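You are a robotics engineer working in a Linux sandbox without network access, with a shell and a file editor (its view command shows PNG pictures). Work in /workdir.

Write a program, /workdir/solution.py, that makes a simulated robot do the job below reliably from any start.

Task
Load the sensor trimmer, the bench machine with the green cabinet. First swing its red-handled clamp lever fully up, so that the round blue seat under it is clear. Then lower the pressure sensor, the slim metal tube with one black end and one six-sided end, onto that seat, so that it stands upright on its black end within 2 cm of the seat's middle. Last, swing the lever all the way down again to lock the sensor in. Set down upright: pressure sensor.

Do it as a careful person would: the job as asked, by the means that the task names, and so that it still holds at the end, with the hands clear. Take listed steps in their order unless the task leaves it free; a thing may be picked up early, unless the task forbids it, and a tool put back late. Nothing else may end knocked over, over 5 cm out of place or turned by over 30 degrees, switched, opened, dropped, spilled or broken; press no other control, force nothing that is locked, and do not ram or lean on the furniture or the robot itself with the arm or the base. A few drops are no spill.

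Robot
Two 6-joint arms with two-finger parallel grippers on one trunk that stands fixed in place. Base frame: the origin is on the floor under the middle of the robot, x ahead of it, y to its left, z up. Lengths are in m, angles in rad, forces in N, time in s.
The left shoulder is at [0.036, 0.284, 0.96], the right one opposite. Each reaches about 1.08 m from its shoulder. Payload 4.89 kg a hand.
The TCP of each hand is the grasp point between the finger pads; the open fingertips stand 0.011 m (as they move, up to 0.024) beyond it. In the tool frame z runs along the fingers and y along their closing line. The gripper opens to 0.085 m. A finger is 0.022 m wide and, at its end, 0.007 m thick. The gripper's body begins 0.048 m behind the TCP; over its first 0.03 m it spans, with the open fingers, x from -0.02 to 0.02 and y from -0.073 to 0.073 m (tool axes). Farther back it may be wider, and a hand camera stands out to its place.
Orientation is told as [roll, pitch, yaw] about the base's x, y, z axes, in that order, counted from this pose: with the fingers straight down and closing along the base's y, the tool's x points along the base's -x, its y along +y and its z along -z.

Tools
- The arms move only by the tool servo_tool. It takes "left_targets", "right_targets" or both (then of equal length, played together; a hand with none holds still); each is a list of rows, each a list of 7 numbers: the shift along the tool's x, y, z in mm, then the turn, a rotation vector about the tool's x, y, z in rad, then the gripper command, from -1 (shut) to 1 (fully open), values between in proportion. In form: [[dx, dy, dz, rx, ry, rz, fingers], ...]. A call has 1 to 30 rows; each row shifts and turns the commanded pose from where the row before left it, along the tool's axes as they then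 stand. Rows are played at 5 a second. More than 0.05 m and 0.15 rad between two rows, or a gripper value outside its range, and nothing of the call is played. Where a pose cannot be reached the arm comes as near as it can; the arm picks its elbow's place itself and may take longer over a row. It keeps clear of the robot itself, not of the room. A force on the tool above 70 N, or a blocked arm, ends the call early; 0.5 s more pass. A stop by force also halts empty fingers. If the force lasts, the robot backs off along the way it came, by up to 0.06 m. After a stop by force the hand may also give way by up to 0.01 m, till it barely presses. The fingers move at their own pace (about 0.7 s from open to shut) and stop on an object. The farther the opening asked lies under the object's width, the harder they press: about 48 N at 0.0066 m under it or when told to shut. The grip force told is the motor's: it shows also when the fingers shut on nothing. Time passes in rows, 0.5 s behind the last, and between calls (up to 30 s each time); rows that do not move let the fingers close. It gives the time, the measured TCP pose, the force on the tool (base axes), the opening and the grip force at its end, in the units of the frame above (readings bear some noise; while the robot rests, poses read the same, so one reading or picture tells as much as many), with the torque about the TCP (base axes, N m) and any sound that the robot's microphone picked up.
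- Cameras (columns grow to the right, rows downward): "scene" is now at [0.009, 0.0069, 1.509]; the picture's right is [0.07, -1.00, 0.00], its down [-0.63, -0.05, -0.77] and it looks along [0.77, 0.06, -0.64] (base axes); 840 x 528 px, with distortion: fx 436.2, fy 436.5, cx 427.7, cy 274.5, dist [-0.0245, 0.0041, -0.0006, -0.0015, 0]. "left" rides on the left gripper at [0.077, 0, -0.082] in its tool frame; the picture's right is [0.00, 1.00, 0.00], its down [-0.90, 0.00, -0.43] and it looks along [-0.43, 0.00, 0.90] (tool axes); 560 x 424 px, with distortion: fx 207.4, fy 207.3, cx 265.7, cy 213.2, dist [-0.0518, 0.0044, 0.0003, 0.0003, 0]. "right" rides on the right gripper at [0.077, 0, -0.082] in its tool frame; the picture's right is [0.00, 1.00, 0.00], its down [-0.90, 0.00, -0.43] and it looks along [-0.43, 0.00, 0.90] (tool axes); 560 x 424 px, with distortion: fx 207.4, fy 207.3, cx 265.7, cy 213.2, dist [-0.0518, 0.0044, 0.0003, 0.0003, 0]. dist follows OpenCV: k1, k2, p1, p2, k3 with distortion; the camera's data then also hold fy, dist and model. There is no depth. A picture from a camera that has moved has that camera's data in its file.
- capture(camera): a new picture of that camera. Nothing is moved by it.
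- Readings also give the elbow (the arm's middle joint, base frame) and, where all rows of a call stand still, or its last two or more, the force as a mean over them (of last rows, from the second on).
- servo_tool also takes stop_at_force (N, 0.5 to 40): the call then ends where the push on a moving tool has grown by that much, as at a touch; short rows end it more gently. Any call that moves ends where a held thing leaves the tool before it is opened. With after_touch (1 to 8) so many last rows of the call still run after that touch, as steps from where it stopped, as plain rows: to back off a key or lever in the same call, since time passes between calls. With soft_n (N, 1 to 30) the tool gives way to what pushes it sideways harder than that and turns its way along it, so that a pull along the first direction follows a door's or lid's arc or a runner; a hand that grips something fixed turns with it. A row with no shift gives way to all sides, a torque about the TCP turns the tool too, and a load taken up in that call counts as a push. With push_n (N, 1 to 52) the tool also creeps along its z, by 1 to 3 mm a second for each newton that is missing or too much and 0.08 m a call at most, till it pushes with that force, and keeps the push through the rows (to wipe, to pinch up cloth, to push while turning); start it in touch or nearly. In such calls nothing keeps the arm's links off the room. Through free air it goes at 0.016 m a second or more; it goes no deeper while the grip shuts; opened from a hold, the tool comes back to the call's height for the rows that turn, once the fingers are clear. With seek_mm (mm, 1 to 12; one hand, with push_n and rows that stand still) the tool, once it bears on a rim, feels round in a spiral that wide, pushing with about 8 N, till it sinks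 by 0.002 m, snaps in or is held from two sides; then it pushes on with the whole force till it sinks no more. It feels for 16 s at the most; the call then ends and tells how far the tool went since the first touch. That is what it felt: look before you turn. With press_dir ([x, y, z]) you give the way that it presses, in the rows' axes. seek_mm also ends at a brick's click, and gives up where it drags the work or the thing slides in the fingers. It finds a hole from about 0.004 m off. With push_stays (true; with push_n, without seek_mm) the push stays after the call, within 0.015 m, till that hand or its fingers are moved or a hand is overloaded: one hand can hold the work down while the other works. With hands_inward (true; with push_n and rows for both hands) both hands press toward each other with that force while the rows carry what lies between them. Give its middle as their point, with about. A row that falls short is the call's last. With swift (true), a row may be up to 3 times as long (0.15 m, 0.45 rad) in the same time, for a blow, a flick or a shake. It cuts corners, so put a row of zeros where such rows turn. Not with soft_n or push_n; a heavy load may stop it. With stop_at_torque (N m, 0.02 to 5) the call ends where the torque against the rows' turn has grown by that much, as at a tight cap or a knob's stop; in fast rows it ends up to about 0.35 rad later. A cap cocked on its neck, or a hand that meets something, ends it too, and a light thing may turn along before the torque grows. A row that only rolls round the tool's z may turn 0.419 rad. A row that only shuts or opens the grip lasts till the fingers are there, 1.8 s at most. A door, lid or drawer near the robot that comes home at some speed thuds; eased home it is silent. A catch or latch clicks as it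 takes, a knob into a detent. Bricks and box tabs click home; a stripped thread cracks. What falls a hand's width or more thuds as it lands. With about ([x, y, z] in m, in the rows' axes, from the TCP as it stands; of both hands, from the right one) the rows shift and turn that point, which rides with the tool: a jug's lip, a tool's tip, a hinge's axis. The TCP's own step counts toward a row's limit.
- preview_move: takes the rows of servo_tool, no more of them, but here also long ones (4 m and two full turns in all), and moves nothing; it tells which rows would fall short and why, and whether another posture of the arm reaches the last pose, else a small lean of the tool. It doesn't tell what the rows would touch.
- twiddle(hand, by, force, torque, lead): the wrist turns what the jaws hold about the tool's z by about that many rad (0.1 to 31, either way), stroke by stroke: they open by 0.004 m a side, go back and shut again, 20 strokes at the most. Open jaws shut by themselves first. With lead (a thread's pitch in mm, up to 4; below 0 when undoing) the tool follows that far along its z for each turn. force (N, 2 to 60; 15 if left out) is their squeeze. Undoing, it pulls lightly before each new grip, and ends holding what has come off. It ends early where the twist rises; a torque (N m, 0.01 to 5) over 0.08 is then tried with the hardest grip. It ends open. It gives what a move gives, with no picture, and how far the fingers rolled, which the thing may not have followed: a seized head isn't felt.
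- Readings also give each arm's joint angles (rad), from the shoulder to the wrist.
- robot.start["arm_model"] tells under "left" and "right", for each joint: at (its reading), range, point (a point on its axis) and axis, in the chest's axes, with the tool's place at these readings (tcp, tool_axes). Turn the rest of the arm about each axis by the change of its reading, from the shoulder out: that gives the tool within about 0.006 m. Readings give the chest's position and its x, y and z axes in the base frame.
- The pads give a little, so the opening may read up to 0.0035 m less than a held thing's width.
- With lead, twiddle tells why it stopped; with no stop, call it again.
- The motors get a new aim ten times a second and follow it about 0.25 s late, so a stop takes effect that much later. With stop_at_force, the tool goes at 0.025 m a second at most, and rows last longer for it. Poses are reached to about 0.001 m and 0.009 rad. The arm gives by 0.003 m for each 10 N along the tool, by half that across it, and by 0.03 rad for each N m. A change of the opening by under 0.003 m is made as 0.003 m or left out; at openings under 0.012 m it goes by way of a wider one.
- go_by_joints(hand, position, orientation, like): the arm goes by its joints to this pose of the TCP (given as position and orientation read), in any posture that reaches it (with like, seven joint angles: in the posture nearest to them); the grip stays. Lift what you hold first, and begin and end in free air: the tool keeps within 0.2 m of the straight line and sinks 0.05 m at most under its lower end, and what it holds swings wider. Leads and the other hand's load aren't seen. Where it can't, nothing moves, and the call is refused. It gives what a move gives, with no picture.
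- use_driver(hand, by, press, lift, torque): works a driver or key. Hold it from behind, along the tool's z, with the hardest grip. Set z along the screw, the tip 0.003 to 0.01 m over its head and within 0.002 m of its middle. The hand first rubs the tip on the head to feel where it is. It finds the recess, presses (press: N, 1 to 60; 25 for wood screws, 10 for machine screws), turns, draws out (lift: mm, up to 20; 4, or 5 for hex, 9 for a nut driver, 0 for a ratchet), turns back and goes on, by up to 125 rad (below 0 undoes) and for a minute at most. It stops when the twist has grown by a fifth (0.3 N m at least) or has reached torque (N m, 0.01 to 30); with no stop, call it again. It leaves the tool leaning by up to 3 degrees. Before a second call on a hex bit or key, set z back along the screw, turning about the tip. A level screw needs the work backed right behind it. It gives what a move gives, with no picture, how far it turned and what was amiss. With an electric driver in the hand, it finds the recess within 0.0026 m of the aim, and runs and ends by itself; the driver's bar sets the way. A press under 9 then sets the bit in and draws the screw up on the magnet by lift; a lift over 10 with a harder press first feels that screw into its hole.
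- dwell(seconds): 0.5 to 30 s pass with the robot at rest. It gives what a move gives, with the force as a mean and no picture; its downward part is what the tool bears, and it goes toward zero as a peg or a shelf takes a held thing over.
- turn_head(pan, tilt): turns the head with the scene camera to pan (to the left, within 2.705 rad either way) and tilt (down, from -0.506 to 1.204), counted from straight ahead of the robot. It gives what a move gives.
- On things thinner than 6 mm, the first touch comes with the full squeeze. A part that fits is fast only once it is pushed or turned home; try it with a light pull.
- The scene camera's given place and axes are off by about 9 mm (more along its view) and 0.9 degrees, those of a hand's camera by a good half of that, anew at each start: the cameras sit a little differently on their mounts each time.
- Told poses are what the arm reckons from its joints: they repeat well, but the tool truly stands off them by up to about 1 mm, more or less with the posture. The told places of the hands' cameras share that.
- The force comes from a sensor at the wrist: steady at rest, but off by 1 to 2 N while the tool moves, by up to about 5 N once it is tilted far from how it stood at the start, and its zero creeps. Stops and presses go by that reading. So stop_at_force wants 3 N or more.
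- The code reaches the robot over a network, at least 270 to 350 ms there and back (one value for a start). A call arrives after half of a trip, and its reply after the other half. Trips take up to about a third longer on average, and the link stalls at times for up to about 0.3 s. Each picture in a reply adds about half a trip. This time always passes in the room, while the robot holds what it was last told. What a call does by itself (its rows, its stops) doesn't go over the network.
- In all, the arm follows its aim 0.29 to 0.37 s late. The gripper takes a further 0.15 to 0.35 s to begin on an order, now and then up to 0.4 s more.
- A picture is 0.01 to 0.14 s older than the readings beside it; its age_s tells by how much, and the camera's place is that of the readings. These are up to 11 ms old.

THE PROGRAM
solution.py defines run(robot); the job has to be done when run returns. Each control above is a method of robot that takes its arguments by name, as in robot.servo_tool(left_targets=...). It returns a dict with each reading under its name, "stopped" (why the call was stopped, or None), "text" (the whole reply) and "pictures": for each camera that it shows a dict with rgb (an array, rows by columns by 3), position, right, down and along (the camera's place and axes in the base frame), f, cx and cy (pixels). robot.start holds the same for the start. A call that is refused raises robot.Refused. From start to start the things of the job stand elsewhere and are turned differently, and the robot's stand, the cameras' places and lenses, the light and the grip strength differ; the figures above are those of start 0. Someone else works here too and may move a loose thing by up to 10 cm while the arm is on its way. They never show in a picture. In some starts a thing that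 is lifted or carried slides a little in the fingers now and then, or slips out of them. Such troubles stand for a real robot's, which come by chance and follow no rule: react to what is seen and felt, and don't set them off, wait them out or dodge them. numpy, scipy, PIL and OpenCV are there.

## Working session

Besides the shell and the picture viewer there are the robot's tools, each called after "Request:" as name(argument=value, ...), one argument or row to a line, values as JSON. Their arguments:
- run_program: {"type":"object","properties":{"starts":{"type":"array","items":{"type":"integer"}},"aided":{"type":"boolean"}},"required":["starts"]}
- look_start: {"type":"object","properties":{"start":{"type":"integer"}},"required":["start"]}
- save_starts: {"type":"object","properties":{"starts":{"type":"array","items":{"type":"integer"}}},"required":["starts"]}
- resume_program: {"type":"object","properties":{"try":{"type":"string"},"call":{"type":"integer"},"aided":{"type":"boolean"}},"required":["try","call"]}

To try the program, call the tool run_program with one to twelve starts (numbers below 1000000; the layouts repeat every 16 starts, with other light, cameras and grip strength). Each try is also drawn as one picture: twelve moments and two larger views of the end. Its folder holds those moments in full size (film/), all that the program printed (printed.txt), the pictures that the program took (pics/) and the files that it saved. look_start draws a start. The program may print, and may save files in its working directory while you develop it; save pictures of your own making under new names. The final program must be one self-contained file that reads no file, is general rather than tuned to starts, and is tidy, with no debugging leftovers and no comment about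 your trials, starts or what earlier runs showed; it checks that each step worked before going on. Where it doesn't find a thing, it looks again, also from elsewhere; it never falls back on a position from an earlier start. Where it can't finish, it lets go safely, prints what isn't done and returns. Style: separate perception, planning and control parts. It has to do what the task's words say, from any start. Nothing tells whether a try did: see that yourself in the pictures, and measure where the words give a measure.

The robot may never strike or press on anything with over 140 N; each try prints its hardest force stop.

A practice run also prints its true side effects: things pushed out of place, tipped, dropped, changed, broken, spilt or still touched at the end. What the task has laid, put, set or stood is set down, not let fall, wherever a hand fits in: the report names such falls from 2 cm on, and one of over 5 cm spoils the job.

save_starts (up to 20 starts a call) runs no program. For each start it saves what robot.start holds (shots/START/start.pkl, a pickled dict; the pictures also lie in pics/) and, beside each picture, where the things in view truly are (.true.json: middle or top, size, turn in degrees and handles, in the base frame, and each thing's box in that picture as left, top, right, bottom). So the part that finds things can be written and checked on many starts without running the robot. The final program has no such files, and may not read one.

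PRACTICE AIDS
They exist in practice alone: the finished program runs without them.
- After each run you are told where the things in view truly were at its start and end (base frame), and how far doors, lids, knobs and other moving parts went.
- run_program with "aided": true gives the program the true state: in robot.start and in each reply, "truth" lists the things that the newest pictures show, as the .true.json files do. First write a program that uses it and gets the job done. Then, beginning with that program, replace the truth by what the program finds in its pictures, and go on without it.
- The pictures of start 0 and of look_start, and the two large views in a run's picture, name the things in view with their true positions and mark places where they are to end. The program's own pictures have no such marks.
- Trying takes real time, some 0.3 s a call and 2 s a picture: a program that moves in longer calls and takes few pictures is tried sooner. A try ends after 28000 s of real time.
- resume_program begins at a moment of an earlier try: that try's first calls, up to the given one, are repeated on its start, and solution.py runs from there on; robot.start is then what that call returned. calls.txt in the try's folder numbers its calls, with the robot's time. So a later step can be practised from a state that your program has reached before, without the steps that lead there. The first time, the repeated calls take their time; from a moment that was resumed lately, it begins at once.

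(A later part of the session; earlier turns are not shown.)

```bash
cd /workdir; sed -n 420,800p solution.py
```

```text
    seen = tracks.any(2)
    spread = np.array([0.004] * 3 + [0.007] * 3)

    def misses(scaled):
        views = [View(picture, scaled * spread) for picture in pictures]
        origins = np.array([view.position for view in views])
        rays = np.einsum("vij,pvj->pvi", np.array([view.axes for view in views]), tracks)
        across = (np.eye(3) - rays[..., :, None] * rays[..., None, :]) * seen[..., None, None]
        weights = np.ones(seen.shape)
        for _ in range(2):
            weighted = across * weights[..., None, None]
            points = np.linalg.solve(weighted.sum(1) + 1e-9 * np.eye(3),
                                     np.einsum("pvij,vj->pi", weighted, origins)[..., None])[..., 0]
            sights = points[:, None] - origins
            weights = 1 / np.maximum(np.sum(sights ** 2, -1), 1e-3)
        pixels = (unit(sights) - rays)[seen] * views[0].focal[0]
        return np.r_[pixels.ravel(), 0.2 * scaled]

    scaled = np.zeros(6)
    for tolerance in (2.0, 0.8, 0.3):
        scaled = least_squares(misses, scaled, loss="cauchy", f_scale=tolerance).x
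    agreeing = np.linalg.norm(misses(scaled)[:-6].reshape(-1, 3), axis=1) < 0.7
    return scaled * spread, int(agreeing.sum())


def colour_edge(view, colour, edge, reach):
    """How clearly an outline has the colour just inside and not just outside (-1 to 1)."""
    pixels, normals = edge
    inner = view.read(colour, pixels - reach * normals, 0.6 * reach)
    outer = view.read(colour, pixels + reach * normals, 0.6 * reach)
    return np.mean((inner - outer) * view.shows(pixels), 1)


def plate_outline(view, seats, yaws):
    """Points on the plate's front and side outlines, with outward normals in the picture."""
    (near, far), (right, left) = PLATE_X, PLATE_Y
    share = np.linspace(0.05, 0.95, 10)[:, None]
    ends = np.array([[[near, left], [far, left]], [[near, right], [near, left]], [[far, right], [near, right]]])
    flat = np.concatenate([start + share * (end - start) for start, end in ends])
    runs = np.repeat(unit(ends[:, 1] - ends[:, 0]), len(share), 0)
    plane = np.stack([direction(yaws), direction(yaws + 90.0)], 1)
    points, runs = seats[:, None] + flat @ plane, runs @ plane
    face_seen = np.sum((view.position - points) * np.cross(UP, runs), -1, keepdims=True) > 0
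    points = points + np.where(face_seen, BENCH_TOP, PLATE_TOP) * UP
    pixels = view.project(points)
    return pixels, unit(view.project(points + 1e-4 * runs) - pixels)[..., ::-1] * [1, -1]


def machine_scores(view, poses, reach):
    """Scores of the blue seat, the red handle and the plate, for rows of (x, y, z, yaw, lever angle)."""
    seats, yaws, levers = poses[:, :3], poses[:, 3], poses[:, 4]
    upright = np.tile(UP, (len(poses), 1))
    disc = outline(view, seats - 0.005 * UP, upright, 0.005, SEAT_RADIUS, around=16)
    axis = direction(yaws + 180.0, levers)
    start = seats + PIVOT[0] * direction(yaws) + PIVOT[2] * UP + HANDLE_SPAN[0] * axis
    handle = outline(view, start, axis, HANDLE_SPAN[1] - HANDLE_SPAN[0], HANDLE_RADIUS, along=10, around=7)
    return np.stack([colour_edge(view, "blue", join([disc["start"], disc["end"]]), reach),
                     colour_edge(view, "red", join(handle.values()), reach),
                     -colour_edge(view, "green", plate_outline(view, seats, yaws), reach)], -1)


def fit_machine(views, guess, stages):
    """The trimmer's pose that best fits the views; stages are (reach in px, first steps)."""
    pose = np.r_[guess.seat, guess.yaw, guess.lever]
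    for reach, steps in stages:
        def score(poses):
            return np.mean([machine_scores(view, poses, reach)[:, :2].mean(1) for view in views], 0)
        pose, value = climb(score, pose, steps, 4)
    return Machine(pose[:3], pose[3], pose[4]), value


def lever_angle(view, machine):
    """The lever's angle as the view shows it."""
    angles = np.arange(-4.0, LEVER_OPEN + 5.0, 0.25)
    poses = np.c_[np.tile([*machine.seat, machine.yaw], (len(angles), 1)), angles]
    scores = machine_scores(view, poses, 2.0)[:, 1]
    if scores.max() < 0.25:
        raise Failure("the lever's handle is not to be seen")
    return float(angles[np.argmax(scores)])


def cabinet_green(view, machine):
    """How green the place is where this machine's cabinet would be."""
    y, z = np.meshgrid(np.linspace(-0.10, 0.05, 5), np.linspace(0.03, 0.15, 4))
    front = machine.to_base(np.stack([np.full(y.size, PLATE_X[1]), y.ravel(), z.ravel()], -1))
    return float(view.read("green", view.project(front)[None]).mean())


def slide_machine(view, guess):
    """Fit to one picture, stepping across and along the line of sight."""
    sight = unit(guess.seat - view.position)
    side = unit(np.cross(sight, UP))
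    frame = np.array([side, np.cross(sight, side), sight])

    def poses(rows):
        return np.c_[guess.seat + rows[:, :3] @ frame, guess.yaw + rows[:, 3], np.full(len(rows), guess.lever)]

    row = np.zeros(4)
    for reach, steps in ((3.0, [0.006, 0.006, 0.03, 3]), (1.5, [0.002, 0.002, 0.01, 1])):
        row, _ = climb(lambda rows: machine_scores(view, poses(rows), reach).mean(1), row, steps, 3)
    pose = poses(row[None])
    return Machine(pose[0, :3], *pose[0, 3:]), float(machine_scores(view, pose, 2.0).min())


def blue_blobs(view):
    """Middles (px) and distances of the blue patches that could be the seat."""
    blobs = []
    for threshold in (0.7, 0.35):
        mask = cv2.morphologyEx((view.layer("blue") > threshold).astype(np.uint8), cv2.MORPH_CLOSE, np.ones((5, 5)))
        for left, top, width, height, area in cv2.connectedComponentsWithStats(mask)[2][1:]:
            middle = np.array([left + (width - 1) / 2, top + (height - 1) / 2])
            distance = view.focal[0] * 2 * SEAT_RADIUS / max(width, height)
            known = any(np.linalg.norm(middle - other) < 2.0 for other, _ in blobs)
            if area > 0.25 * width * height and 0.2 < distance < 2.0 and not known:
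                blobs.append((middle, distance))
    return blobs


def spot_machine(view):
    """The trimmer anywhere in one picture: blue disc, red handle, grey plate and green cabinet."""
    found = []
    for middle, distance in blue_blobs(view):
        ray = view.rays([middle])[0]
        poses = np.array([[*(view.position + ray * distance * scale), yaw, lever]
                          for scale in np.arange(0.6, 1.4, 0.025) for yaw in range(-60, 61, 4)
                          for lever in (0.0, LEVER_OPEN)])
        pose = poses[np.argmax(machine_scores(view, poses, 4.0).sum(1))]
        guess = Machine(pose[:3], *pose[3:])
        if cabinet_green(view, guess) > 0.5:
            found.append(slide_machine(view, guess))
    return max(found, key=lambda entry: entry[1], default=(None, 0.0))


SIGHT_RANGE = 0.50
ABSENT, POSSIBLE, LIKELY, CERTAIN = -5.0, -2.0, 1.0, 5.0   # log odds
HELD_WEIGHTS = np.array([0.7, 0.7, 0.0, 0.0, 1.0, 1.0, 0.0, 1.0, 0.0, 0.0, 1.0, 1.0, 1.0, 1.0])
HELD_CLEARLY = 3.5
STANDING_WEIGHTS = np.array([0.0, 1.0, 3.2, 0.6, 2.3, 3.1, 2.9, 2.0, 1.7, 2.2, 1.6,
                             0.9, 1.6, 2.9, 2.4, -2.3, -4.7, 5.0, -1.4, -1.1, -0.0, -16.3])
LYING_WEIGHTS = np.array([0.0, 1.2, 1.0, 3.5, 0.4, 2.3, 0.0, 2.7, 5.6, 6.8, 0.0,
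                          3.9, 4.4, -3.2, -4.8, 1.3, -5.5, 4.0, 0.8, -0.7, -2.7, -17.3])
class SensorSigns:
    """What a picture shows at many supposed poses of the sensor."""

    def __init__(self, view, feet, axes, slack=1.0):
        self.view, self.feet, self.axes = view, feet, axes
        size = view.focal[0] * SENSOR_RADIUS / np.linalg.norm(feet - view.position, axis=-1)
        self.reach = slack * (0.9 + 0.05 * size)[:, None, None]
        self.side = unit(np.cross(axes, view.position - feet))
        self.toward = np.cross(self.side, axes)

    def pixels(self, levels, radius, angles):
        """Pixels of points along the axis and round it; the angle 0 faces the camera."""
        level, angle = (grid.reshape(-1, 1) for grid in np.meshgrid(levels, np.radians(angles)))
        radial = np.cos(angle) * self.toward[:, None] + np.sin(angle) * self.side[:, None]
        return self.view.project(self.feet[:, None] + level * self.axes[:, None] + radius * radial)

    def light(self, pixels):
        return np.log(self.view.read("brightness", pixels))

    def colour(self, pixels):
        return self.view.read("colour", pixels)

    def darker_inside(self, edge):
        pixels, normals = edge
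        step = self.light(pixels + self.reach * normals) - self.light(pixels - self.reach * normals)
        return np.mean(np.tanh(step / 0.7) * self.view.shows(pixels), 1)

    def differs(self, edge):
        pixels, normals = edge
        step = contrast(self.colour(pixels + self.reach * normals), self.colour(pixels - self.reach * normals))
        return np.mean(step * self.view.shows(pixels), 1)

    def edges(self):
        """How clearly each stretch of the outline shows."""
        foot, tube, hexagon, spigot = (
            outline(self.view, self.feet + low * self.axes, self.axes, high - low, radius, along=count)
            for (low, high, radius), count in ((FOOT, 4), (TUBE, 5), (HEXAGON, 2), (SPIGOT, 2)))
        collar = self.pixels([TUBE[0]], TUBE[2], [-45, -22, 0, 22, 45])
        upward = unit(self.pixels([TUBE[1]], TUBE[2], [-45, -22, 0, 22, 45]) - collar)
        return np.stack([self.darker_inside(foot["left"]), self.darker_inside(foot["right"]),
                         self.differs(tube["left"]), self.differs(tube["right"]),
                         self.darker_inside(foot["start"]), self.darker_inside((collar, upward)),
                         self.differs(join([hexagon["left"], hexagon["right"]])),
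                         self.differs(join([spigot["left"], spigot["right"], spigot["end"]])),
                         self.differs(join([foot["left"], foot["right"]])), self.differs(foot["start"])], -1)

    def bands(self):
        """How clearly the bands across an upright sensor show from near: two bright tops and a seam."""
        def lighter(a, b):
            return np.mean(np.tanh((self.light(a) - self.light(b)) / 0.7), 1)

        cap = self.pixels([SPIGOT[1]], 0.004, [-90, 0, 90])
        return np.stack([lighter(cap, self.pixels([SPIGOT[1] + 0.002], SPIGOT[2], [-135, 180, 135])),
                         lighter(cap, self.pixels([SPIGOT[1] - 0.003], SPIGOT[2], [-40, 0, 40])),
                         lighter(self.pixels([HEXAGON[1]], 0.0095, [-75, -50, 50, 75]),
                                 self.pixels([HEXAGON[1] - 0.003], HEXAGON[2], [-55, -35, 35, 55])),
                         lighter(self.pixels([TUBE[1] - 0.003], TUBE[2], [-25, 0, 25]),
                                 self.pixels([TUBE[1]], HEXAGON[2], [-25, 0, 25]))], -1)

    def cues(self):
        """The outline's signs and those of the faces and of the ground round them, each within -1 to 1."""
        edges = self.edges()
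        foot = self.colour(self.pixels([0.005, 0.012], FOOT[2], [-42, 0, 42]))
        tube = self.colour(self.pixels([0.025, 0.033, 0.041], TUBE[2], [-35, 0, 35]))
        head = self.colour(np.concatenate([self.pixels([HEXAGON[1]], 0.009, [-90, -45, 0, 45, 90]),
                                           self.pixels([SPIGOT[1] - 0.001], 0.002, [-90, 0, 90])], 1))
        flanks = [self.colour(self.pixels([0.010, 0.025, 0.040], 0.019, [angle])) for angle in (-90, 90)]
        ground = np.median(np.concatenate(flanks, 1), 1, keepdims=True)
        below = self.colour(self.pixels([-0.010], FOOT[2], [-35, 0, 35]))
        beyond = self.colour(self.pixels([0.070], 0.018, [-90, -135, 180, 135, 90]))

        def brighter(a, b):
            return np.tanh(np.log((a + 0.04) / (b + 0.04)))

        def tinted(colours):
            return np.tanh(np.ptp(colours, axis=-1) / (colours.max(-1) + 0.1) / 0.25)

        foot_level, ground_level = foot.mean(-1).max(1), ground.mean((1, 2))
        streaks = self.light(self.pixels(np.linspace(0.023, 0.043, 5), TUBE[2], [-25, 0, 25])).reshape(-1, 3, 5)
        glints = self.light(self.pixels([0.059, 0.062, 0.065], SPIGOT[2], [-30, 0, 30]))
        return np.c_[edges[:, :2].min(1), edges[:, :2].max(1), edges[:, 2:4].min(1), edges[:, 2:4].max(1),
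                     edges[:, 4:],
                     brighter(ground_level, foot_level), brighter(tube.mean((1, 2)), foot_level),
                     brighter(head.mean((1, 2)), ground_level), brighter(head.mean((1, 2)), tube.mean((1, 2))),
                     tinted(foot).max(1), tinted(head).mean(1),
                     np.tanh(np.ptp(streaks, axis=2).mean(1) / 0.7), np.tanh(np.ptp(glints, axis=1) / 0.7),
                     contrast(*flanks).mean(1), contrast(below, ground).mean(1), contrast(beyond, ground).mean(1)]


def contrast(a, b):
    """How unlike two colours are (0 to 1)."""
    return np.tanh(np.linalg.norm(a - b, axis=-1) / (np.maximum(a.max(-1), b.max(-1)) + 0.1) / 0.4)


def resting(machine, rows, lying):
    """Feet and axes for rows of (x, y, heading, tilt), where x and y are the middle of the black part.

    A lying sensor slopes where one end rests on a step. A standing one is tilted toward the heading.
    """
    places = np.c_[rows[:, :2], np.zeros(len(rows))]
    if lying:
        levels = np.linspace(0.002, 0.060, 8)
        grounds = machine.ground(places[:, None] + (levels[:, None] - FOOT[1] / 2) * direction(rows[:, 2:3]))
        ground = grounds[:, 3:5].max(1)
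        steps = np.maximum(grounds - ground[:, None], 0.0)
        up, down = (steps[:, 5:] / levels[5:]).max(1), (steps[:, :3] / levels[:4:-1]).max(1)
        axes = direction(rows[:, 2], np.degrees(np.arctan(up - down)))
        places[:, 2] = ground + SENSOR_RADIUS + up * FOOT[1] / 2 + down * (levels[-1] - FOOT[1] / 2)
    else:
        axes = direction(rows[:, 2], 90.0 - rows[:, 3])
        places[:, 2] = machine.ground(places) + FOOT[1] / 2 + SENSOR_RADIUS * np.abs(np.sin(np.radians(rows[:, 3])))
    return places - axes * FOOT[1] / 2, axes


def in_good_view(view, places, lying):
    """Which places the view shows near enough, and from a side that tells the sensor's shape."""
    sight = view.position - places
    distance = np.linalg.norm(sight, axis=-1)
    slant = np.degrees(np.arccos(sight[..., 2] / distance))
    low, high = (0.0, 55.0) if lying else (20.0, 82.0)
    return view.shows(view.project(places)) & (distance < SIGHT_RANGE) & (slant >= low) & (slant < high)


def dark_places(view, machine, lying):
    """Places on the bench or the trimmer where the picture has something darker than what is round it."""
    grid = np.meshgrid(np.arange(*BENCH_X, 0.003), np.arange(*BENCH_Y, 0.003), [0.0])
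    places = machine.to_base(np.stack(grid, -1).reshape(-1, 3))
    places[:, 2] = machine.ground(places) + 0.010
    places = places[in_good_view(view, places, lying)]
    places = places[box_distances(machine.to_own(places), FIXTURES) > 0.004]
    if not len(places):
        return places, np.zeros(0)
    sight = unit(places - view.position)[:, None]
    side = unit(np.cross(sight, UP))
    circle = direction(np.arange(0, 360, 30))
    ring = circle[:, :1] * side + circle[:, 1:2] * np.cross(sight, side)
    inner = view.read("brightness", view.project(places[:, None] + 0.005 * ring[:, ::3])).mean(1)
    outer = np.sort(view.read("brightness", view.project(places[:, None] + 0.021 * ring)), 1)
    darkness = np.log(outer[:, 2:9].mean(1) / inner)
    return places[darkness > 0.15], darkness[darkness > 0.15]


def sensor_odds(view, feet, axes, lying, slack=1.0):
    """Log odds that the view shows the sensor at these poses."""
    weights = LYING_WEIGHTS if lying else STANDING_WEIGHTS
    return SensorSigns(view, feet, axes, slack).cues() @ weights[:-1] + weights[-1]


def fit_resting(view, machine, guess):
    """The sensor at rest near the guess, with the odds that it really is there."""
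    lying = guess.lying

    def fitted(row, angle_steps):
        for slack, step, rounds in ((1.6, 0.002, 1), (1.0, 0.001, 3)):
            row, _ = climb(lambda rows: SensorSigns(view, *resting(machine, rows, lying), slack).edges().sum(1),
                           row, step * np.r_[1.0, 1.0, angle_steps], rounds)
        feet, axes = resting(machine, row[None], lying)
        return Sensor(feet[0], axes[0], float(sensor_odds(view, feet, axes, lying)[0]))

    x, y, _ = guess.at(FOOT[1] / 2)
    if lying:
        return fitted([x, y, heading_of(guess.axis), 0.0], [2000.0, 0.0])
    upright = fitted([x, y, 0.0, 0.0], [0.0, 0.0])
    if upright.score > CERTAIN or not 0.010 < level_distance(upright.foot, machine.seat) < SEAT_RADIUS + 0.015:
        return upright
    # On a screw or on the rim of the seat it can stand askew.
    rows = np.array([[x, y, heading, 12.0] for heading in range(0, 360, 30)])
    askew = fitted(rows[np.argmax(sensor_odds(view, *resting(machine, rows, False), False, 1.6))], [5000.0, 0.0])
    return askew if askew.score > upright.score + 2.0 else upright


def resting_candidates(view, machine, lying, count=4):
    """Possible poses of the sensor in one way of resting."""
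    places, darkness = dark_places(view, machine, lying)
    places = places[np.argsort(-darkness)[:2500 if lying else 8000]]
    rows = np.array([[x, y, heading, 0.0] for x, y, _ in places for heading in range(0, 360, 15 if lying else 360)])
    odds = np.concatenate([[]] + [sensor_odds(view, *resting(machine, rows[i:i + 4000], lying), lying, 1.6)
                                  for i in range(0, len(rows), 4000)])
    found = []
    while len(found) < count and len(rows):
        row = rows[np.argmax(odds)]
        feet, axes = resting(machine, row[None], lying)
        found.append(fit_resting(view, machine, Sensor(feet[0], axes[0])))
        apart = level_distance(rows, row) > 0.012
        rows, odds = rows[apart], odds[apart]
    if lying and found:
        # A black end with a sheen on it is not dark: try the best pose the other way round as well.
        best = max(found, key=lambda sensor: sensor.score)
        found += [fit_resting(view, machine, Sensor(best.at(SENSOR_LENGTH + shift), -best.axis))
                  for shift in (0.0, 0.007, 0.014)]
    return found


def likeliest(sensors):
    possible = (sensor for sensor in sensors if sensor and sensor.score > POSSIBLE)
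    return max(possible, key=lambda sensor: sensor.score, default=None)


def find_sensor(view, machine):
    """The likeliest pose of the sensor at rest anywhere in the view, or None."""
    found = resting_candidates(view, machine, lying=False)
    if not any(sensor.score > CERTAIN for sensor in found):
        found += resting_candidates(view, machine, lying=True)
    return likeliest(found)


def borne_out(sensor, views, machine):
    """The pose that several views give a sensor, with their mean odds; None if no view shows the place well."""
    fits = [fit_resting(view, machine, sensor) for view in views if in_good_view(view, sensor.middle, sensor.lying)]
    if not fits:
        return None
    return replace(max(fits, key=lambda fit: fit.score), score=float(np.mean([fit.score for fit in fits])))


def fit_held(view, pose, held):
    """Where the sensor sits between the fingers now; `held` (tool axes) is where it sat before."""
    along = held.axis
    across = np.cross([0.0, 1.0, 0.0], along)

    def poses(rows):
        tilt = np.radians(rows[:, 3:])
        axes = np.cos(tilt) * along + np.sin(tilt) * across
        middles = held.middle + rows[:, :3] @ np.array([along, across, [0.0, 1.0, 0.0]])
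        return middles - axes * SENSOR_LENGTH / 2, axes

    def score(rows, slack):
        feet, axes = poses(rows)
        signs = SensorSigns(view, pose.to_base(feet), axes @ pose.axes.T, slack)
        return np.c_[signs.edges(), signs.bands()] @ HELD_WEIGHTS

    rows = np.array(list(itertools.product(np.arange(-0.036, 0.021, 0.002), np.arange(-0.021, 0.022, 0.003),
                                           [0.0], np.arange(-30.0, 31.0, 5.0))))
    starts = [np.zeros(4), *rows[np.argsort(-score(rows, 1.6))[:3]]]
    row, value = max((climb(lambda tried: score(tried, 1.0), start, [0.001, 0.002, 0.001, 2.0], 3)
                      for start in starts), key=lambda result: result[1])
    feet, axes = poses(row[None])
    return Sensor(feet[0], axes[0], value)


# ----------------------------------------------------------------------------
```

```bash
cd /workdir; sed -n 800,1100p solution.py
```

```text
# ----------------------------------------------------------------------------
# Planning
# ----------------------------------------------------------------------------

SAFE_HEIGHT = 0.11       # of the TCP over the seat, where the fingers pass over all loose things
CARRY_HEIGHT = 0.020     # of the sensor's foot over what it crosses
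STAND_OFF = 0.10         # before a grip, along the fingers
LEVER_GRIP = 0.152       # from the pivot
# Lever strokes as (from, to, lean + lever angle): the hand turns with the lever and regrips between them.
STROKES = ((0.0, 30.0, 50.0), (30.0, 60.0, 100.0), (60.0, LEVER_OPEN, 140.0))
# Grips on a lying sensor as (where along it, the hand's yaws from its heading, width, opening).
TURNING_GRIPS = ((0.033, (0, 180), 0.024, 0.042), (0.033, (90, -90), SENSOR_LENGTH, FULL_GAP),
                 (0.012, (0, 180), 0.024, 0.036), (0.050, (0, 180), 0.024, 0.036))
# Camera places in the trimmer's axes as (x, y, z, lean, yaw); the first three are high ones.
SURVEY = ((-0.34, 0.08, 0.32, 5, 0), (-0.30, -0.14, 0.28, 28, 0), (-0.30, 0.14, 0.28, 10, 0),
          (-0.22, 0.12, 0.22, 20, -35), (-0.24, 0.0, 0.24, -5, 0), (-0.22, -0.12, 0.22, 20, 35),
          (-0.30, 0.0, 0.16, 40, 0))
SEARCH = tuple((x, y, 0.24, 12, 0) for x in (-0.38, -0.22) for y in (-0.05, -0.25, -0.42, 0.15, 0.30))


def steps_along(start, way, step=0.04, step_angle=6.0):
    """The poses on a way from `start`, in small even steps of position, lean and yaw."""
    poses = []
    for end in way:
        shift, angles = end.position - start.position, np.array([end.lean - start.lean, end.yaw - start.yaw])
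        count = int(np.ceil(max(np.linalg.norm(shift) / step, np.linalg.norm(angles) / step_angle, 1)))
        poses += [Pose.leaning(start.position + share * shift, *([start.lean, start.yaw] + share * angles))
                  for share in np.arange(1, count + 1) / count]
        start = end
    return poses


class Arm:
    """One arm's kinematics, to tell what it can reach."""

    def __init__(self, start, side):
        model = start["arm_model"][side]
        self.chest = Pose(np.array(start["chest position"]), np.array(start["chest axes"]).T)
        self.zero, self.points, self.axes = (np.array(model[key], float) for key in ("at", "point", "axis"))
        self.tool = Pose(np.array(model["tcp"]), np.array(model["tool_axes"]).T)
        low, high = np.array(model["range"], float).T
        margin = np.minimum(0.15, (high - low) / 2)
        self.low, self.high = low + margin, high - margin

    def forward(self, joints):
        """The tool's pose, the Jacobian of its shift and its turn, and the middles of the wrist joints."""
        link, points, axes = self.chest, [], []
        turns = Rotation.from_rotvec(self.axes * (joints - self.zero)[:, None]).as_matrix()
        for point, axis, turned in zip(self.points, self.axes, turns):
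            points.append(link.to_base(point))
            axes.append(link.axes @ axis)
            link = Pose(link.to_base(point - turned @ point), link.axes @ turned)
        tool = Pose(link.to_base(self.tool.position), link.axes @ self.tool.axes)
        last = points[5] + axes[5] * (axes[5] @ (points[6] - points[5]))
        return tool, np.c_[np.cross(axes, tool.position - np.array(points)), axes].T, [points[4], points[5], last]

    def follow(self, joints, poses):
        """Where the wrist joints are as the arm goes through the poses; None if it cannot."""
        weights, wrists = np.array([1.0, 1.0, 1.0, 0.3, 0.3, 0.3]), []
        for pose in poses:
            for _ in range(12):
                tool, jacobian, wrist = self.forward(joints)
                error = weights * np.r_[pose.position - tool.position,
                                        Rotation.from_matrix(pose.axes @ tool.axes.T).as_rotvec()]
                if np.linalg.norm(error) < 0.001:
                    break
                jacobian = weights[:, None] * jacobian
                change = jacobian.T @ np.linalg.solve(jacobian @ jacobian.T + 1e-4 * np.eye(6), error)
                joints = np.clip(joints + np.clip(change, -0.2, 0.2), self.low, self.high)
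            else:
                return None
            wrists.append(wrist)
        return np.array(wrists)


@dataclass(frozen=True)
class Pick:
    """A way to take the sensor: the grip, the poses that follow it, and whether it is then upright."""
    grip: Pose
    opening: float
    onward: tuple
    upright: bool


class Planner:
    """Chooses poses and ways that the arm reaches and that keep the hand clear."""

    def __init__(self, hand, machine, views):
        self.hand, self.machine, self.views = hand, machine, views

    def obstacles(self):
        """The trimmer and the bench as boxes in the trimmer's axes."""
        lever = PIVOT + np.linspace(0.0, HANDLE_SPAN[1] - 0.012, 9)[:, None] * direction(180.0, self.machine.lever)
        pad = PIVOT + 0.064 * direction(180.0, self.machine.lever) + 0.018 * direction(180.0, self.machine.lever - 90)
        return np.concatenate([
            FIXTURES, NEIGHBOURS, np.stack([lever - 0.012, lever + 0.012], 1), [[pad - 0.016, pad + 0.016]],
            [[[BENCH_X[0], -2.0, -0.2], [1.0, 2.0, BENCH_TOP]],
             [[PLATE_X[0], PLATE_Y[0], -0.2], [PLATE_X[1], PLATE_Y[1], PLATE_TOP]],
             [[-SEAT_RADIUS, -SEAT_RADIUS, -0.2], [SEAT_RADIUS, SEAT_RADIUS, 0.0]]]])

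    def hand_points(self, poses, gap):
        points = np.concatenate([box_points(box, min(0.6 * np.ptp(box, axis=0).min(), 0.025))
                                 for box in hand_boxes(gap)])
        return np.concatenate([pose.to_base(points) for pose in poses])

    def clearance(self, poses, gap):
        return box_distances(self.machine.to_own(self.hand_points(poses, gap)), self.obstacles()).min()

    def wrists(self, way):
        return self.hand.arm.follow(self.hand.joints, steps_along(self.hand.aim, way, 0.06, 12.0)[1:])

    def reaches(self, way):
        """Whether the arm can go this way, clear of the machines and of the robot itself."""
        wrists = self.wrists(way)
        return (wrists is not None
                and box_distances(self.machine.to_own(wrists), self.obstacles()).min() > WRIST_RADIUS
                and self.hand.can_follow(way))

    def doubt(self, way, poses, gap):
        """How much of the hand at the poses, and of the wrist on the way, is low where no view showed free space."""
        underside = WRIST_RADIUS * np.r_[direction(np.arange(0, 360, 60), -55.0), [-UP]]
        points = np.r_[self.hand_points(poses, gap + 0.010), (self.wrists(way)[..., None, :] + underside).reshape(-1, 3)]
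        x, y, z = self.machine.to_own(points).T
        by_plate = (x > PLATE_X[0] - 0.03) & (y > PLATE_Y[0] - 0.02) & (y < PLATE_Y[1] + 0.02)
        points = points[(z < LOOSE_TOP) & (x > BENCH_X[0] + 0.03) & ~by_plate]
        return int(np.sum(~np.any([view.sees_through(points) for view in self.views], 0)))

    def is_low(self, pose):
        return pose.position[2] < self.machine.seat[2] + SAFE_HEIGHT

    def way_to(self, goal, then=()):
        """A way over the loose things to the goal, from which the arm can go on as given; or None."""
        def raised(pose):
            return pose.shifted(max(0.0, self.machine.seat[2] + SAFE_HEIGHT - pose.position[2]) * UP)

        start = raised(self.hand.aim)
        drawn_in = start.shifted(-0.08 * direction(self.machine.yaw))
        for out, via in itertools.product(([start], [start, drawn_in]), ([], [self.rest()])):
            across = [*via, raised(goal)]
            if self.clearance(steps_along(out[-1], across, 0.03, 12.0), FULL_GAP) > 0.008:
                if self.reaches([*out, *across, goal, *then]):
                    return [*out, *across, goal]
        return None

    def first_way(self, goals):
        return next(filter(None, map(self.way_to, goals)), None)

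    def rest(self):
        return Pose.leaning(self.machine.to_base([-0.26, 0.0, 0.24]), 20.0, self.machine.yaw)

    def camera_at(self, x, y, z, lean, yaw):
        return Pose.placing(CAMERA_IN_TOOL, self.machine.to_base([x, y, z]), lean, self.machine.yaw + yaw)

    def way_to_see(self, point, yaw):
        """A way to a good, near view of a point on the bench or the trimmer, from about that side."""
        own = self.machine.to_own(point)
        return self.first_way(self.camera_at(*(own - 0.22 * direction(yaw + off, slant - 90.0)), slant - 15.0, yaw + off)
                              for off in (0.0, -15.0, 15.0) for slant in (42.0, 50.0))

    def way_to_see_lever(self):
        sides = (1, -1) if self.hand.side == "left" else (-1, 1)
        return self.first_way(self.camera_at(-0.24, 0.15 * side, 0.22, 52.0, -30.0 * side) for side in sides)

    def on_handle(self, angle, stroke):
        return Pose.leaning(self.machine.lever_point(angle, LEVER_GRIP), stroke[2] - angle, self.machine.yaw)

    def arc(self, stroke, start, end):
        return [self.on_handle(angle, stroke) for angle in np.linspace(start, end, 2 + int(abs(end - start) / 3))[1:]]

    def standing_picks(self, sensor):
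        for yaw, lean, height, opening in itertools.product((0, -20, 20, -40, 40, -65, 65), (35.0, 30.0),
                                                            (0.036, 0.044), (0.060, 0.044)):
            grip = Pose.leaning(sensor.at(height), lean, self.machine.yaw + yaw)
            yield Pick(grip, opening, (grip.shifted(CARRY_HEIGHT * UP),), True)

    def raising_picks(self, sensor):
        """Grips on a lying sensor from over its six-sided end; a quarter turn then stands it up."""
        rise = 90.0 - sensor.tilt
        for lean, opening, yaw in itertools.product((-45.0, -52.0), (0.050, 0.038), (0.0, -30.0, 30.0)):
            grip = Pose.leaning(sensor.at(0.041) + 0.015 * UP, lean + rise, heading_of(sensor.axis))
            lifted = grip.shifted(0.045 * UP)
            upright = Pose.leaning(lifted.position, lean + 90.0, self.machine.yaw + yaw)
            yield Pick(grip, opening, (lifted, upright), True)

    def raising_places(self):
        """Lying poses on the free part of the plate from which a raising grip takes the sensor."""
        middle = self.machine.to_base([-0.10, -0.09, PLATE_TOP + SENSOR_RADIUS])
        places = [Sensor(middle - axis * SENSOR_LENGTH / 2, axis)
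                  for axis in direction(self.machine.yaw + np.array([120.0, -120.0, 90.0, -90.0]))]
        return [place for place in places
                if any(self.pick_doubt(pick) == 0 for pick in itertools.islice(self.raising_picks(place), 3))]

    def turning_picks(self, sensor):
        """Grips from above that lay a lying sensor where, and as, a raising grip can take it."""
        places = self.raising_places()
        for (along, offsets, width, opening), lean in itertools.product(TURNING_GRIPS, (0.0, 18.0, 35.0, -25.0)):
            beyond = (0.008 - 0.011 * abs(np.sin(np.radians(lean)))) / np.cos(np.radians(lean))
            in_tool = np.array([0.0, 0.0, finger_tip(width) - beyond])
            for offset, place in itertools.product(offsets, places):
                start, end = sensor.at(along), place.at(along)
                level = max(start[2], end[2]) + 0.030
                grip = Pose.placing(in_tool, start, lean, wrapped(heading_of(sensor.axis) + offset))
                over = Pose.placing(in_tool, [*end[:2], level], lean, wrapped(heading_of(place.axis) + offset))
                yield Pick(grip, opening, (grip.shifted((level - start[2]) * UP), over), False)

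    def pick_doubt(self, pick):
        """The doubt about the space that a pick needs; infinite where it does not fit at all."""
        stand_off, carried = pick.grip.backed(STAND_OFF), steps_along(pick.grip, pick.onward, 0.03, 12.0)
        way = (self.clearance(steps_along(stand_off, [pick.grip], 0.02), pick.opening) > 0.002
               and self.clearance(carried, 2 * SENSOR_RADIUS) > 0.002
               and self.way_to(stand_off, [pick.grip, *pick.onward]))
        if not way:
            return np.inf
        return self.doubt([*way, pick.grip, *pick.onward], [pick.grip.backed(0.03), pick.grip, *carried], pick.opening)

    def pick(self, sensor, skip=0):
        """The first pick in space seen to be free (after `skip` others), else the least doubtful."""
        picks = (itertools.chain(self.raising_picks(sensor), self.turning_picks(sensor))
                 if sensor.lying else self.standing_picks(sensor))
        best, least = None, np.inf
        for pick in picks:
            doubt = self.pick_doubt(pick)
            if doubt == 0 and skip == 0:
                return pick
            skip -= doubt == 0
            if doubt < least:
                best, least = pick, doubt
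        if best is None:
            raise OutOfReach("the hand cannot get at the sensor")
        return best

    def route(self, foot):
        """Points on the way to the seat: along the bench, then in from the front, clear of the controls."""
        x, y, _ = self.machine.to_own(foot)
        lane = PLATE_X[0] - 0.05
        if self.machine.ground(foot) < self.machine.seat[2] + PLATE_TOP - 0.001:
            corners = [(min(x, lane), y), (lane, np.clip(y, -0.08, 0.03)), (-0.07, 0.0)]
        else:
            corners = [(min(x, -0.07), np.clip(y, -0.08, 0.03))] if np.hypot(x, y) > 0.06 else []
        points = [np.array([x, y])]
        for corner in np.array([*corners, (0.0, 0.0)]):
            count = int(np.ceil(np.linalg.norm(corner - points[-1]) / 0.08))
            points += list(np.linspace(points[-1], corner, count + 1)[1:])
        return [self.machine.to_base([*point, 0.0]) for point in points[1:] or points]

    def highest_near(self, points, radius):
        """The height of the highest thing of the trimmer or the bench, but the post, round some points."""
        round_them = (points[:, None] + radius * np.r_[direction(np.arange(0, 360, 30)), [np.zeros(3)]]).reshape(-1, 3)
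        x, y, _ = self.machine.to_own(round_them).T
        tops = [high[2] for low, high in CONTROLS
                if np.any((x > low[0]) & (x < high[0]) & (y > low[1]) & (y < high[1]))]
        return max([self.machine.ground(round_them).max(), *(self.machine.seat[2] + top for top in tops)])

    def level_place(self, foot):
        """The nearest place with level ground all round it, to stand the sensor on for a new grip."""
        for radius, heading in itertools.product(np.arange(0.0, 0.1, 0.01), (180, 0, 135, -135, 90, -90)):
            place = foot + radius * direction(self.machine.yaw + heading)
            lowest = self.machine.ground(place + 0.03 * direction(np.arange(0, 360, 30))).min()
            if self.highest_near(place[None], 0.03) - lowest < 0.001:
                return place
        return foot

    def carrying(self, held, goal):
        """Poses that bring the held sensor upright, to its carrying height, and over the goal."""
        aim = self.hand.aim
        foot = aim.to_base(held.foot)
        height = self.highest_near(np.linspace(foot, goal, 8), 0.018) + CARRY_HEIGHT
        ways = []
        for share, yaw in itertools.product((1.0, 0.5, 0.0), self.machine.yaw + np.array([0, -20, 20, -40, 40, -65, 65])):
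            lean = aim.lean + share * (np.clip(upright_lean(held), 15.0, 48.0) - aim.lean)
            way = [Pose.placing(held.foot, [*foot[:2], height], lean, aim.yaw),
                   Pose.placing(held.foot, [*goal[:2], height], lean, yaw)]
            poses = steps_along(way[0], way[1:], 0.03, 12.0)
            if self.clearance(poses, 2 * SENSOR_RADIUS) > 0.002 and self.reaches(way):
                ways.append((self.doubt(way, poses, 2 * SENSOR_RADIUS), way))
                if ways[-1][0] == 0:
                    break
        if not ways:
            raise Failure("there is no clear way to carry the sensor")
        return min(ways, key=lambda entry: entry[0])[1]


def squared_by_fingers(held):
    """The pose (tool axes) that the closing fingers give the sensor: centred, and square to the pads."""
    axis = unit(held.axis * ([1, 0, 1] if abs(held.axis[1]) < 0.7 else [0, 1, 0]))
    return Sensor(held.middle * [1, 0, 1] - axis * SENSOR_LENGTH / 2, axis)


def upright_lean(held):
    """The hand's lean at which the held sensor is upright."""
    return float(np.degrees(np.arctan2(-held.axis[0], -held.axis[2])))


def held_badly(held):
    """Whether the sensor has slid or tipped so far in the fingers that it wants a new grip."""
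    return -held.foot @ held.axis > 0.052 or not 24.0 < upright_lean(held) < 49.0


# ----------------------------------------------------------------------------
# Control
# ----------------------------------------------------------------------------
```

```bash
cd /workdir; sed -n 1098,1550p solution.py
```

```text
# ----------------------------------------------------------------------------
# Control
# ----------------------------------------------------------------------------

class Hand:
    """One hand with its camera. `aim` is its commanded pose, from which the rows count."""

    def __init__(self, robot, side):
        self.robot, self.side, self.reply = robot, side, robot.start
        self.arm = Arm(robot.start, side)
        self.aim, self.opening, self.mount = self.pose, FULL_GAP, NO_MOUNT_ERROR

    def reading(self, name):
        return np.array(self.reply[f"{self.side}_{name}"], float)

    @property
    def pose(self):
        turned = Rotation.from_euler("xyz", self.reading("orientation")).as_matrix()
        return Pose(self.reading("position"), turned @ STRAIGHT_DOWN)

    @property
    def joints(self):
        return self.reading("joint angles")

    @property
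    def force(self):
        return self.reading("wrist_force")

    @property
    def gap(self):
        return float(self.reading("finger_gap"))

    @property
    def clicked(self):
        return "click" in str(self.reply.get("heard"))

    @property
    def arrived(self):
        return np.linalg.norm(self.pose.position - self.aim.position) < 0.004

    @property
    def lost_hold(self):
        return self.gap < 0.006 or "left the tool" in str(self.reply.get("stopped"))

    def rows(self, poses):
        """The rows that lead from the aim through the poses."""
        return [[*(1000 * (pose.position - last.position) @ last.axes).tolist(),
                 *Rotation.from_matrix(last.axes.T @ pose.axes).as_rotvec().tolist(), 2 * self.opening / FULL_GAP - 1]
                for last, pose in zip([self.aim, *poses], poses)]

    def can_follow(self, way):
        rows = self.rows(steps_along(self.aim, way, 0.2, 30.0)[:30])
        return "fall short" not in self.robot.preview_move(**{f"{self.side}_targets": rows})["text"]

    def move(self, way, step=0.04, **options):
        """Moves through the poses; False where the robot stopped on the way."""
        poses = steps_along(self.aim, way, step)
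        for first in range(0, len(poses), 30):
            some = poses[first:first + 30]
            self.reply = self.robot.servo_tool(**{f"{self.side}_targets": self.rows(some)}, **options)
            self.aim = self.pose if self.reply["stopped"] else some[-1]
            if self.reply["stopped"]:
                return False
        return True

    def go(self, way, step=0.04):
        """Moves through free air and makes sure that the hand got there."""
        if not way:
            raise Failure("the arm cannot get where it should")
        goal = way[-1]
        for _ in range(2):
            if not self.move(way, step):
                raise Failure(f"the arm was stopped: {self.reply['stopped']}")
            if self.arrived:
                return
            self.aim, way = self.pose, [goal]
        raise Failure("the arm falls short")

    def feel(self, way, force, step=0.005):
        """Moves slowly; False where it met that force, lost what it held, or fell short."""
        if self.move(way, step, stop_at_force=force) and self.arrived:
            return True
        self.aim = self.pose
        return False

    def set_gap(self, opening):
        self.opening = opening
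        self.move([self.aim])

    def look(self, hide_fingers=True):
        view = View(self.robot.capture(camera=self.side)["pictures"][self.side], self.mount)
        return view.hide_fingers(self.pose, self.gap) if hide_fingers else view


class LeverControl:
    """Swings the clamp lever by its handle."""

    OPENING = 0.042

    def __init__(self, hand, planner):
        self.hand, self.planner = hand, planner

    def swing(self, up):
        """Swings the lever from where it is to its upper stop, or down into its latch."""
        hand, angle = self.hand, float(np.clip(self.planner.machine.lever, 0.0, LEVER_OPEN))
        strokes = ([stroke for stroke in STROKES if stroke[1] > angle + 2] or STROKES[-1:] if up else
                   [stroke for stroke in STROKES[::-1] if stroke[0] < angle - 2] or STROKES[:1])
        hand.opening = self.OPENING
        hand.go(self.planner.way_to(self.planner.on_handle(angle, strokes[0]).backed(0.08)))
        for stroke in strokes:
            self.grip(angle, stroke)
            start, angle = angle, stroke[1] if up else max(stroke[0], 4.0)
            if not hand.move(self.planner.arc(stroke, start, angle)):
                raise Failure("the lever does not move")
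            if stroke is strokes[-1]:
                angle = self.push_to_stop(stroke) if up else self.latch(stroke)
            hand.set_gap(self.OPENING)
        self.planner.machine = replace(self.planner.machine, lever=angle)
        hand.go([hand.aim.backed(0.08)])

    def grip(self, angle, stroke):
        if not self.hand.feel([self.planner.on_handle(angle, stroke)], 15.0):
            raise Failure("the fingers met something at the lever's handle")
        self.hand.set_gap(0.0)
        if abs(self.hand.gap - 2 * HANDLE_RADIUS) > 0.005:
            raise Failure("the fingers missed the lever's handle")

    def push_to_stop(self, stroke):
        """Goes on past the lever's upper end until the hand feels the stop."""
        before = self.hand.force
        for angle in LEVER_OPEN + np.arange(1.5, 8.0, 1.5):
            moved = self.hand.move([self.planner.on_handle(angle, stroke)])
            if not moved or (before - self.hand.force) @ direction(self.planner.machine.yaw) > 10.0:
                break
        return LEVER_OPEN

    def latch(self, stroke):
        """Presses the lever down by degrees until it has clicked and rests firmly on its stop."""
        hand, clicked = self.hand, False
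        for angle in np.arange(2.0, -14.0, -1.0):
            moved = hand.move([Pose(self.planner.on_handle(angle, stroke).position,
                                    self.planner.on_handle(max(angle, 0.0), stroke).axes)])
            clicked = clicked or hand.clicked
            if not moved or hand.force[2] > (15.0 if clicked else 52.0):
                break
        hand.move([self.planner.on_handle(-1.0, stroke)])
        return 0.0


class SensorControl:
    """Takes the sensor, carries it and sets it down. `held` is its pose in the tool's axes."""

    def __init__(self, hand, planner):
        self.hand, self.planner, self.held = hand, planner, None
        self.last_place, self.blocked_grips, self.regrips = None, 0, 0

    def bring_on(self, sensor):
        """Takes the sensor and sets it down again: on the seat if it can, else better placed for that."""
        self.last_place = sensor.middle
        pick = self.planner.pick(sensor, self.blocked_grips)
        self.take(sensor, pick)
        if not self.hand.feel(pick.onward, 10.0):
            self.check_hold()
            raise Failure("the sensor met something as it was lifted")
        if pick.upright:
            self.carry()
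        self.set_down()

    def take(self, sensor, pick):
        """Closes in on the sensor, looking again on the way, and grips it."""
        hand, grip = self.hand, pick.grip
        hand.opening = pick.opening
        hand.go(self.planner.way_to(grip.backed(STAND_OFF), [grip]))
        for distance in (0.05, 0.0, None):
            seen = fit_resting(hand.look(), self.planner.machine, sensor)
            if seen.score < POSSIBLE or level_distance(seen.middle, sensor.middle) > 0.008:
                raise Failure("the sensor is no longer where it was")
            if distance is None:
                break
            grip, sensor = grip.shifted((seen.middle - sensor.middle) * [1, 1, 0]), seen
            if not hand.feel([grip.backed(distance)], 8.0):
                self.blocked_grips += 1
                raise Failure("the fingers met something at the sensor")
        hand.set_gap(0.0)
        self.held = squared_by_fingers(seen.in_tool(hand.pose))
        self.check_hold()

    def check_hold(self):
        self.last_place = self.hand.pose.to_base(self.held.middle)
        if self.hand.lost_hold:
            self.held = None
            raise Failure("the sensor is not in the fingers")

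    def look_at_hold(self):
        self.check_hold()
        if abs(self.held.axis[1]) < 0.5:
            seen = fit_held(self.hand.look(hide_fingers=False), self.hand.pose, self.held)
            if seen.score > HELD_CLEARLY:
                self.held = seen

    def carry(self):
        """Carries the sensor to the seat by short legs, or to level ground if the grip has gone bad."""
        for goal in self.planner.route(self.hand.aim.to_base(self.held.foot)):
            self.look_at_hold()
            regrip = held_badly(self.held) and self.regrips < 2
            if regrip:
                self.regrips += 1
                goal = self.planner.level_place(self.hand.aim.to_base(self.held.foot))
            self.carry_to(goal)
            if regrip:
                break
        self.look_at_hold()
        self.carry_to(goal)

    def carry_to(self, goal):
        for _ in range(3):
            if self.hand.feel(self.planner.carrying(self.held, goal), 8.0):
                return
            self.look_at_hold()
        raise Failure("the sensor meets something on its way")

    def height(self):
        """How far the held sensor's lowest part is over the ground under it."""
        sensor = self.held.in_base(self.hand.pose)
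        lowest = min(sensor.foot[2], sensor.at(SENSOR_LENGTH)[2]) - SENSOR_RADIUS * np.sin(np.radians(sensor.tilt))
        return lowest - self.planner.machine.ground(sensor.middle)

    def set_down(self):
        """Lowers the sensor until it touches, lets go and backs off."""
        hand = self.hand
        for _ in range(3):
            touched = not hand.feel([hand.aim.shifted(-(max(self.height(), 0.0) + 0.010) * UP)], 4.0, 0.003)
            self.check_hold()
            if touched and self.height() < 0.004:
                break
            self.look_at_hold()
        self.held = None
        hand.set_gap(min(hand.gap + 0.028, FULL_GAP))
        hand.go([hand.aim.backed(0.08)], 0.015)


# ----------------------------------------------------------------------------
# The job
# ----------------------------------------------------------------------------

HEAD_POSES = ((0.0, 0.70), (0.5, 0.70), (-0.5, 0.70), (0.0, 0.45), (1.0, 0.60), (-1.0, 0.60))
OTHER_SIDE = {"left": "right", "right": "left"}


class Job:
    """The steps in their order, each checked before the next."""

    def __init__(self, robot):
        self.robot = robot
        self.hands = {side: Hand(robot, side) for side in OTHER_SIDE}
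        self.planners = {}
        self.hand = self.planner = self.lever = self.sensor = None
        self.done = 0

    @property
    def undone(self):
        return ("swing the lever up", "stand the sensor on the seat", "swing the lever down")[self.done:]

    def do(self):
        rough = self.spot_trimmer()
        nearer = "left" if rough.seat[1] > 0.03 else "right"
        self.work_with(nearer, rough)
        sensor = likeliest(find_sensor(view, self.planner.machine) for view in self.planner.views[:3])
        for _ in range(2):
            self.done = 0
            self.swing_lever(up=True)
            self.done = 1
            sensor = self.load_sensor(sensor)
            self.done = 2
            self.work_with(nearer, self.planner.machine)
            if self.still_seated(self.swing_lever(up=False), sensor):
                self.done = 3
                return self.withdraw()
        self.done = 1
        raise Failure("the sensor does not stay on the seat")

    def work_with(self, side, machine):
        """Makes this the working hand, with the other one out of its way."""
        if self.hand is self.hands[side]:
            return
        if self.hand:
            self.withdraw()
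        else:
            self.park(self.hands[OTHER_SIDE[side]])
        hand = self.hand = self.hands[side]
        planner = self.planner = self.planners.setdefault(side, Planner(hand, machine, []))
        planner.machine = replace(planner.machine, lever=machine.lever)
        self.lever, self.sensor = LeverControl(hand, planner), SensorControl(hand, planner)
        if not planner.views:
            self.survey()

    def withdraw(self):
        self.hand.go(self.planner.way_to(self.planner.rest()))
        self.park(self.hand)

    def park(self, hand):
        """Moves a hand out to its own side, level, out of the way and of the scene camera's view."""
        outward = 1.0 if hand.side == "left" else -1.0
        hand.go([Pose(np.array([0.38, 0.46 * outward, hand.aim.position[2]]), hand.aim.axes)])

    def spot_trimmer(self):
        """Where the trimmer roughly is, by the scene camera."""
        machine, score = spot_machine(View(self.robot.start["pictures"]["scene"]))
        for pan, tilt in HEAD_POSES:
            if score > 0.25:
                break
            for hand in self.hands.values():
                self.park(hand)
            self.robot.turn_head(pan=pan, tilt=tilt)
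            machine, score = spot_machine(View(self.robot.capture(camera="scene")["pictures"]["scene"]))
        if score <= 0.25:
            raise Failure("the trimmer is not to be seen")
        return machine

    def survey(self):
        """Looks at the trimmer from several sides, to learn the camera's mount and the trimmer's pose."""
        hand, planner, rough = self.hand, self.planner, self.planner.machine
        shots, confirmed = [], False
        for place in SURVEY:
            if len(shots) == 3 and not confirmed:
                raise Failure("the hand's camera does not show the trimmer")
            way = planner.way_to(planner.camera_at(*place))
            if way:
                hand.go(way)
                view = hand.look()
                shots.append((view.picture, hand.pose, hand.gap))
                if not confirmed:
                    machine, score = spot_machine(view)
                    confirmed = score > 0.25 and np.linalg.norm(machine.seat - rough.seat) < 0.15
                    planner.machine = machine if confirmed else rough
        if len(shots) < 4:
            raise Failure("the trimmer is out of reach")
        hand.mount = find_mount([picture for picture, _, _ in shots])[0]
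        planner.views = [View(picture, hand.mount).hide_fingers(pose, gap) for picture, pose, gap in shots]
        guess, _ = max((spot_machine(view) for view in planner.views[:3]), key=lambda found: found[1])
        planner.machine, score = fit_machine(planner.views, guess or planner.machine,
                                             [(3.0, [0.004, 0.004, 0.004, 2, 0]), (1.2, [0.001, 0.001, 0.001, 1, 0])])
        if score < 0.25:
            raise Failure("the trimmer's pose is not clear")

    def look_at_lever(self):
        self.hand.opening = FULL_GAP
        self.hand.go(self.planner.way_to_see_lever())
        view = self.hand.look()
        self.planner.machine = replace(self.planner.machine, lever=lever_angle(view, self.planner.machine))
        return view

    def swing_lever(self, up):
        """Swings the lever until a picture shows it at its end; gives that picture."""
        for _ in range(3):
            try:
                self.lever.swing(up)
            except Failure as trouble:
                print(f"Trying again: {trouble}.")
                self.let_go()
            view = self.look_at_lever()
            angle = self.planner.machine.lever
            if angle > LEVER_OPEN - 4.0 if up else angle < 1.5:
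                return view
        raise Failure(f"the lever stays at {angle:.0f} degrees")

    def load_sensor(self, hint):
        """Moves the sensor until it has been set down, and is seen, upright in the middle of the seat."""
        set_down, out_of_reach = True, 0
        for attempt in range(20):
            sensor = self.find_sensor(hint)
            off_centre = level_distance(sensor.foot, self.planner.machine.seat)
            if set_down and sensor.tilt < 5.0 and off_centre < (0.009 if attempt < 6 else 0.012):
                return sensor
            set_down, control = False, self.sensor
            try:
                control.bring_on(sensor)
                set_down, out_of_reach = True, 0
            except OutOfReach:
                out_of_reach += 1
                if out_of_reach > 2:
                    raise
                self.work_with(OTHER_SIDE[self.hand.side], self.planner.machine)
            except Failure as trouble:
                print(f"Trying again: {trouble}.")
                self.let_go()
            hint = Sensor(control.last_place - UP * SENSOR_LENGTH / 2, UP)
        raise Failure("the sensor could not be stood on the seat")

    def find_sensor(self, hint):
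        """The sensor, as near views bear it out: first where it was last seen, then all over the bench."""
        self.hand.opening = FULL_GAP
        for place in (None, *SEARCH):
            if place:
                way = self.planner.way_to(self.planner.camera_at(*place))
                if not way:
                    continue
                self.hand.go(way)
                hint = find_sensor(self.hand.look(), self.planner.machine)
            sensor = hint and self.inspect(hint.middle)
            if sensor:
                return sensor
        raise Failure("the sensor is not to be found")

    def inspect(self, place):
        """Looks at a place from near, from more sides if need be; gives the sensor if it is there."""
        machine, views, sightings = self.planner.machine, [], []
        for yaw in (0.0, 42.0, -42.0):
            way = self.planner.way_to_see(place, yaw)
            if not way:
                continue
            self.hand.go(way)
            views.append(self.hand.look())
            self.planner.views.append(views[-1])
            sightings.append(find_sensor(views[-1], machine))
            sensor = likeliest(borne_out(seen, views, machine) for seen in sightings if seen)
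            if sensor:
                needed = LIKELY if len(views) > 1 else np.inf if sensor.lying else CERTAIN
                if sensor.score > needed and level_distance(sensor.middle, place) < 0.05:
                    return sensor
                place = sensor.middle
        return sensor if views and sensor and sensor.score > LIKELY else None

    def still_seated(self, view, sensor):
        seen = fit_resting(view, self.planner.machine, sensor)
        return level_distance(seen.foot, self.planner.machine.seat) < 0.018 and seen.score > ABSENT

    def let_go(self):
        """Sets down what the hand holds, opens it and takes it clear."""
        hand = self.hand
        if self.sensor.held is not None:
            with suppress(Failure):
                return self.sensor.set_down()
        self.sensor.held, hand.aim = None, hand.pose
        if hand.lost_hold and self.planner.is_low(hand.aim):
            hand.feel([hand.aim.shifted(0.04 * UP)], 15.0)
        hand.set_gap(max(hand.opening, 0.045))
        if self.planner.is_low(hand.aim) or self.planner.clearance([hand.aim], hand.opening) < 0.015:
            hand.feel([hand.aim.backed(0.08)], 15.0)


def run(robot):
    job = Job(robot)
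    try:
        job.do()
        print("Done: the sensor stands on the seat and the lever is down.")
    except (Failure, robot.Refused) as trouble:
        print(f"Stopped: {trouble}. Not done: {'; '.join(job.undone) or 'take the hand further back'}.")
        if job.hand:
            with suppress(Failure, robot.Refused):
                job.let_go()
```

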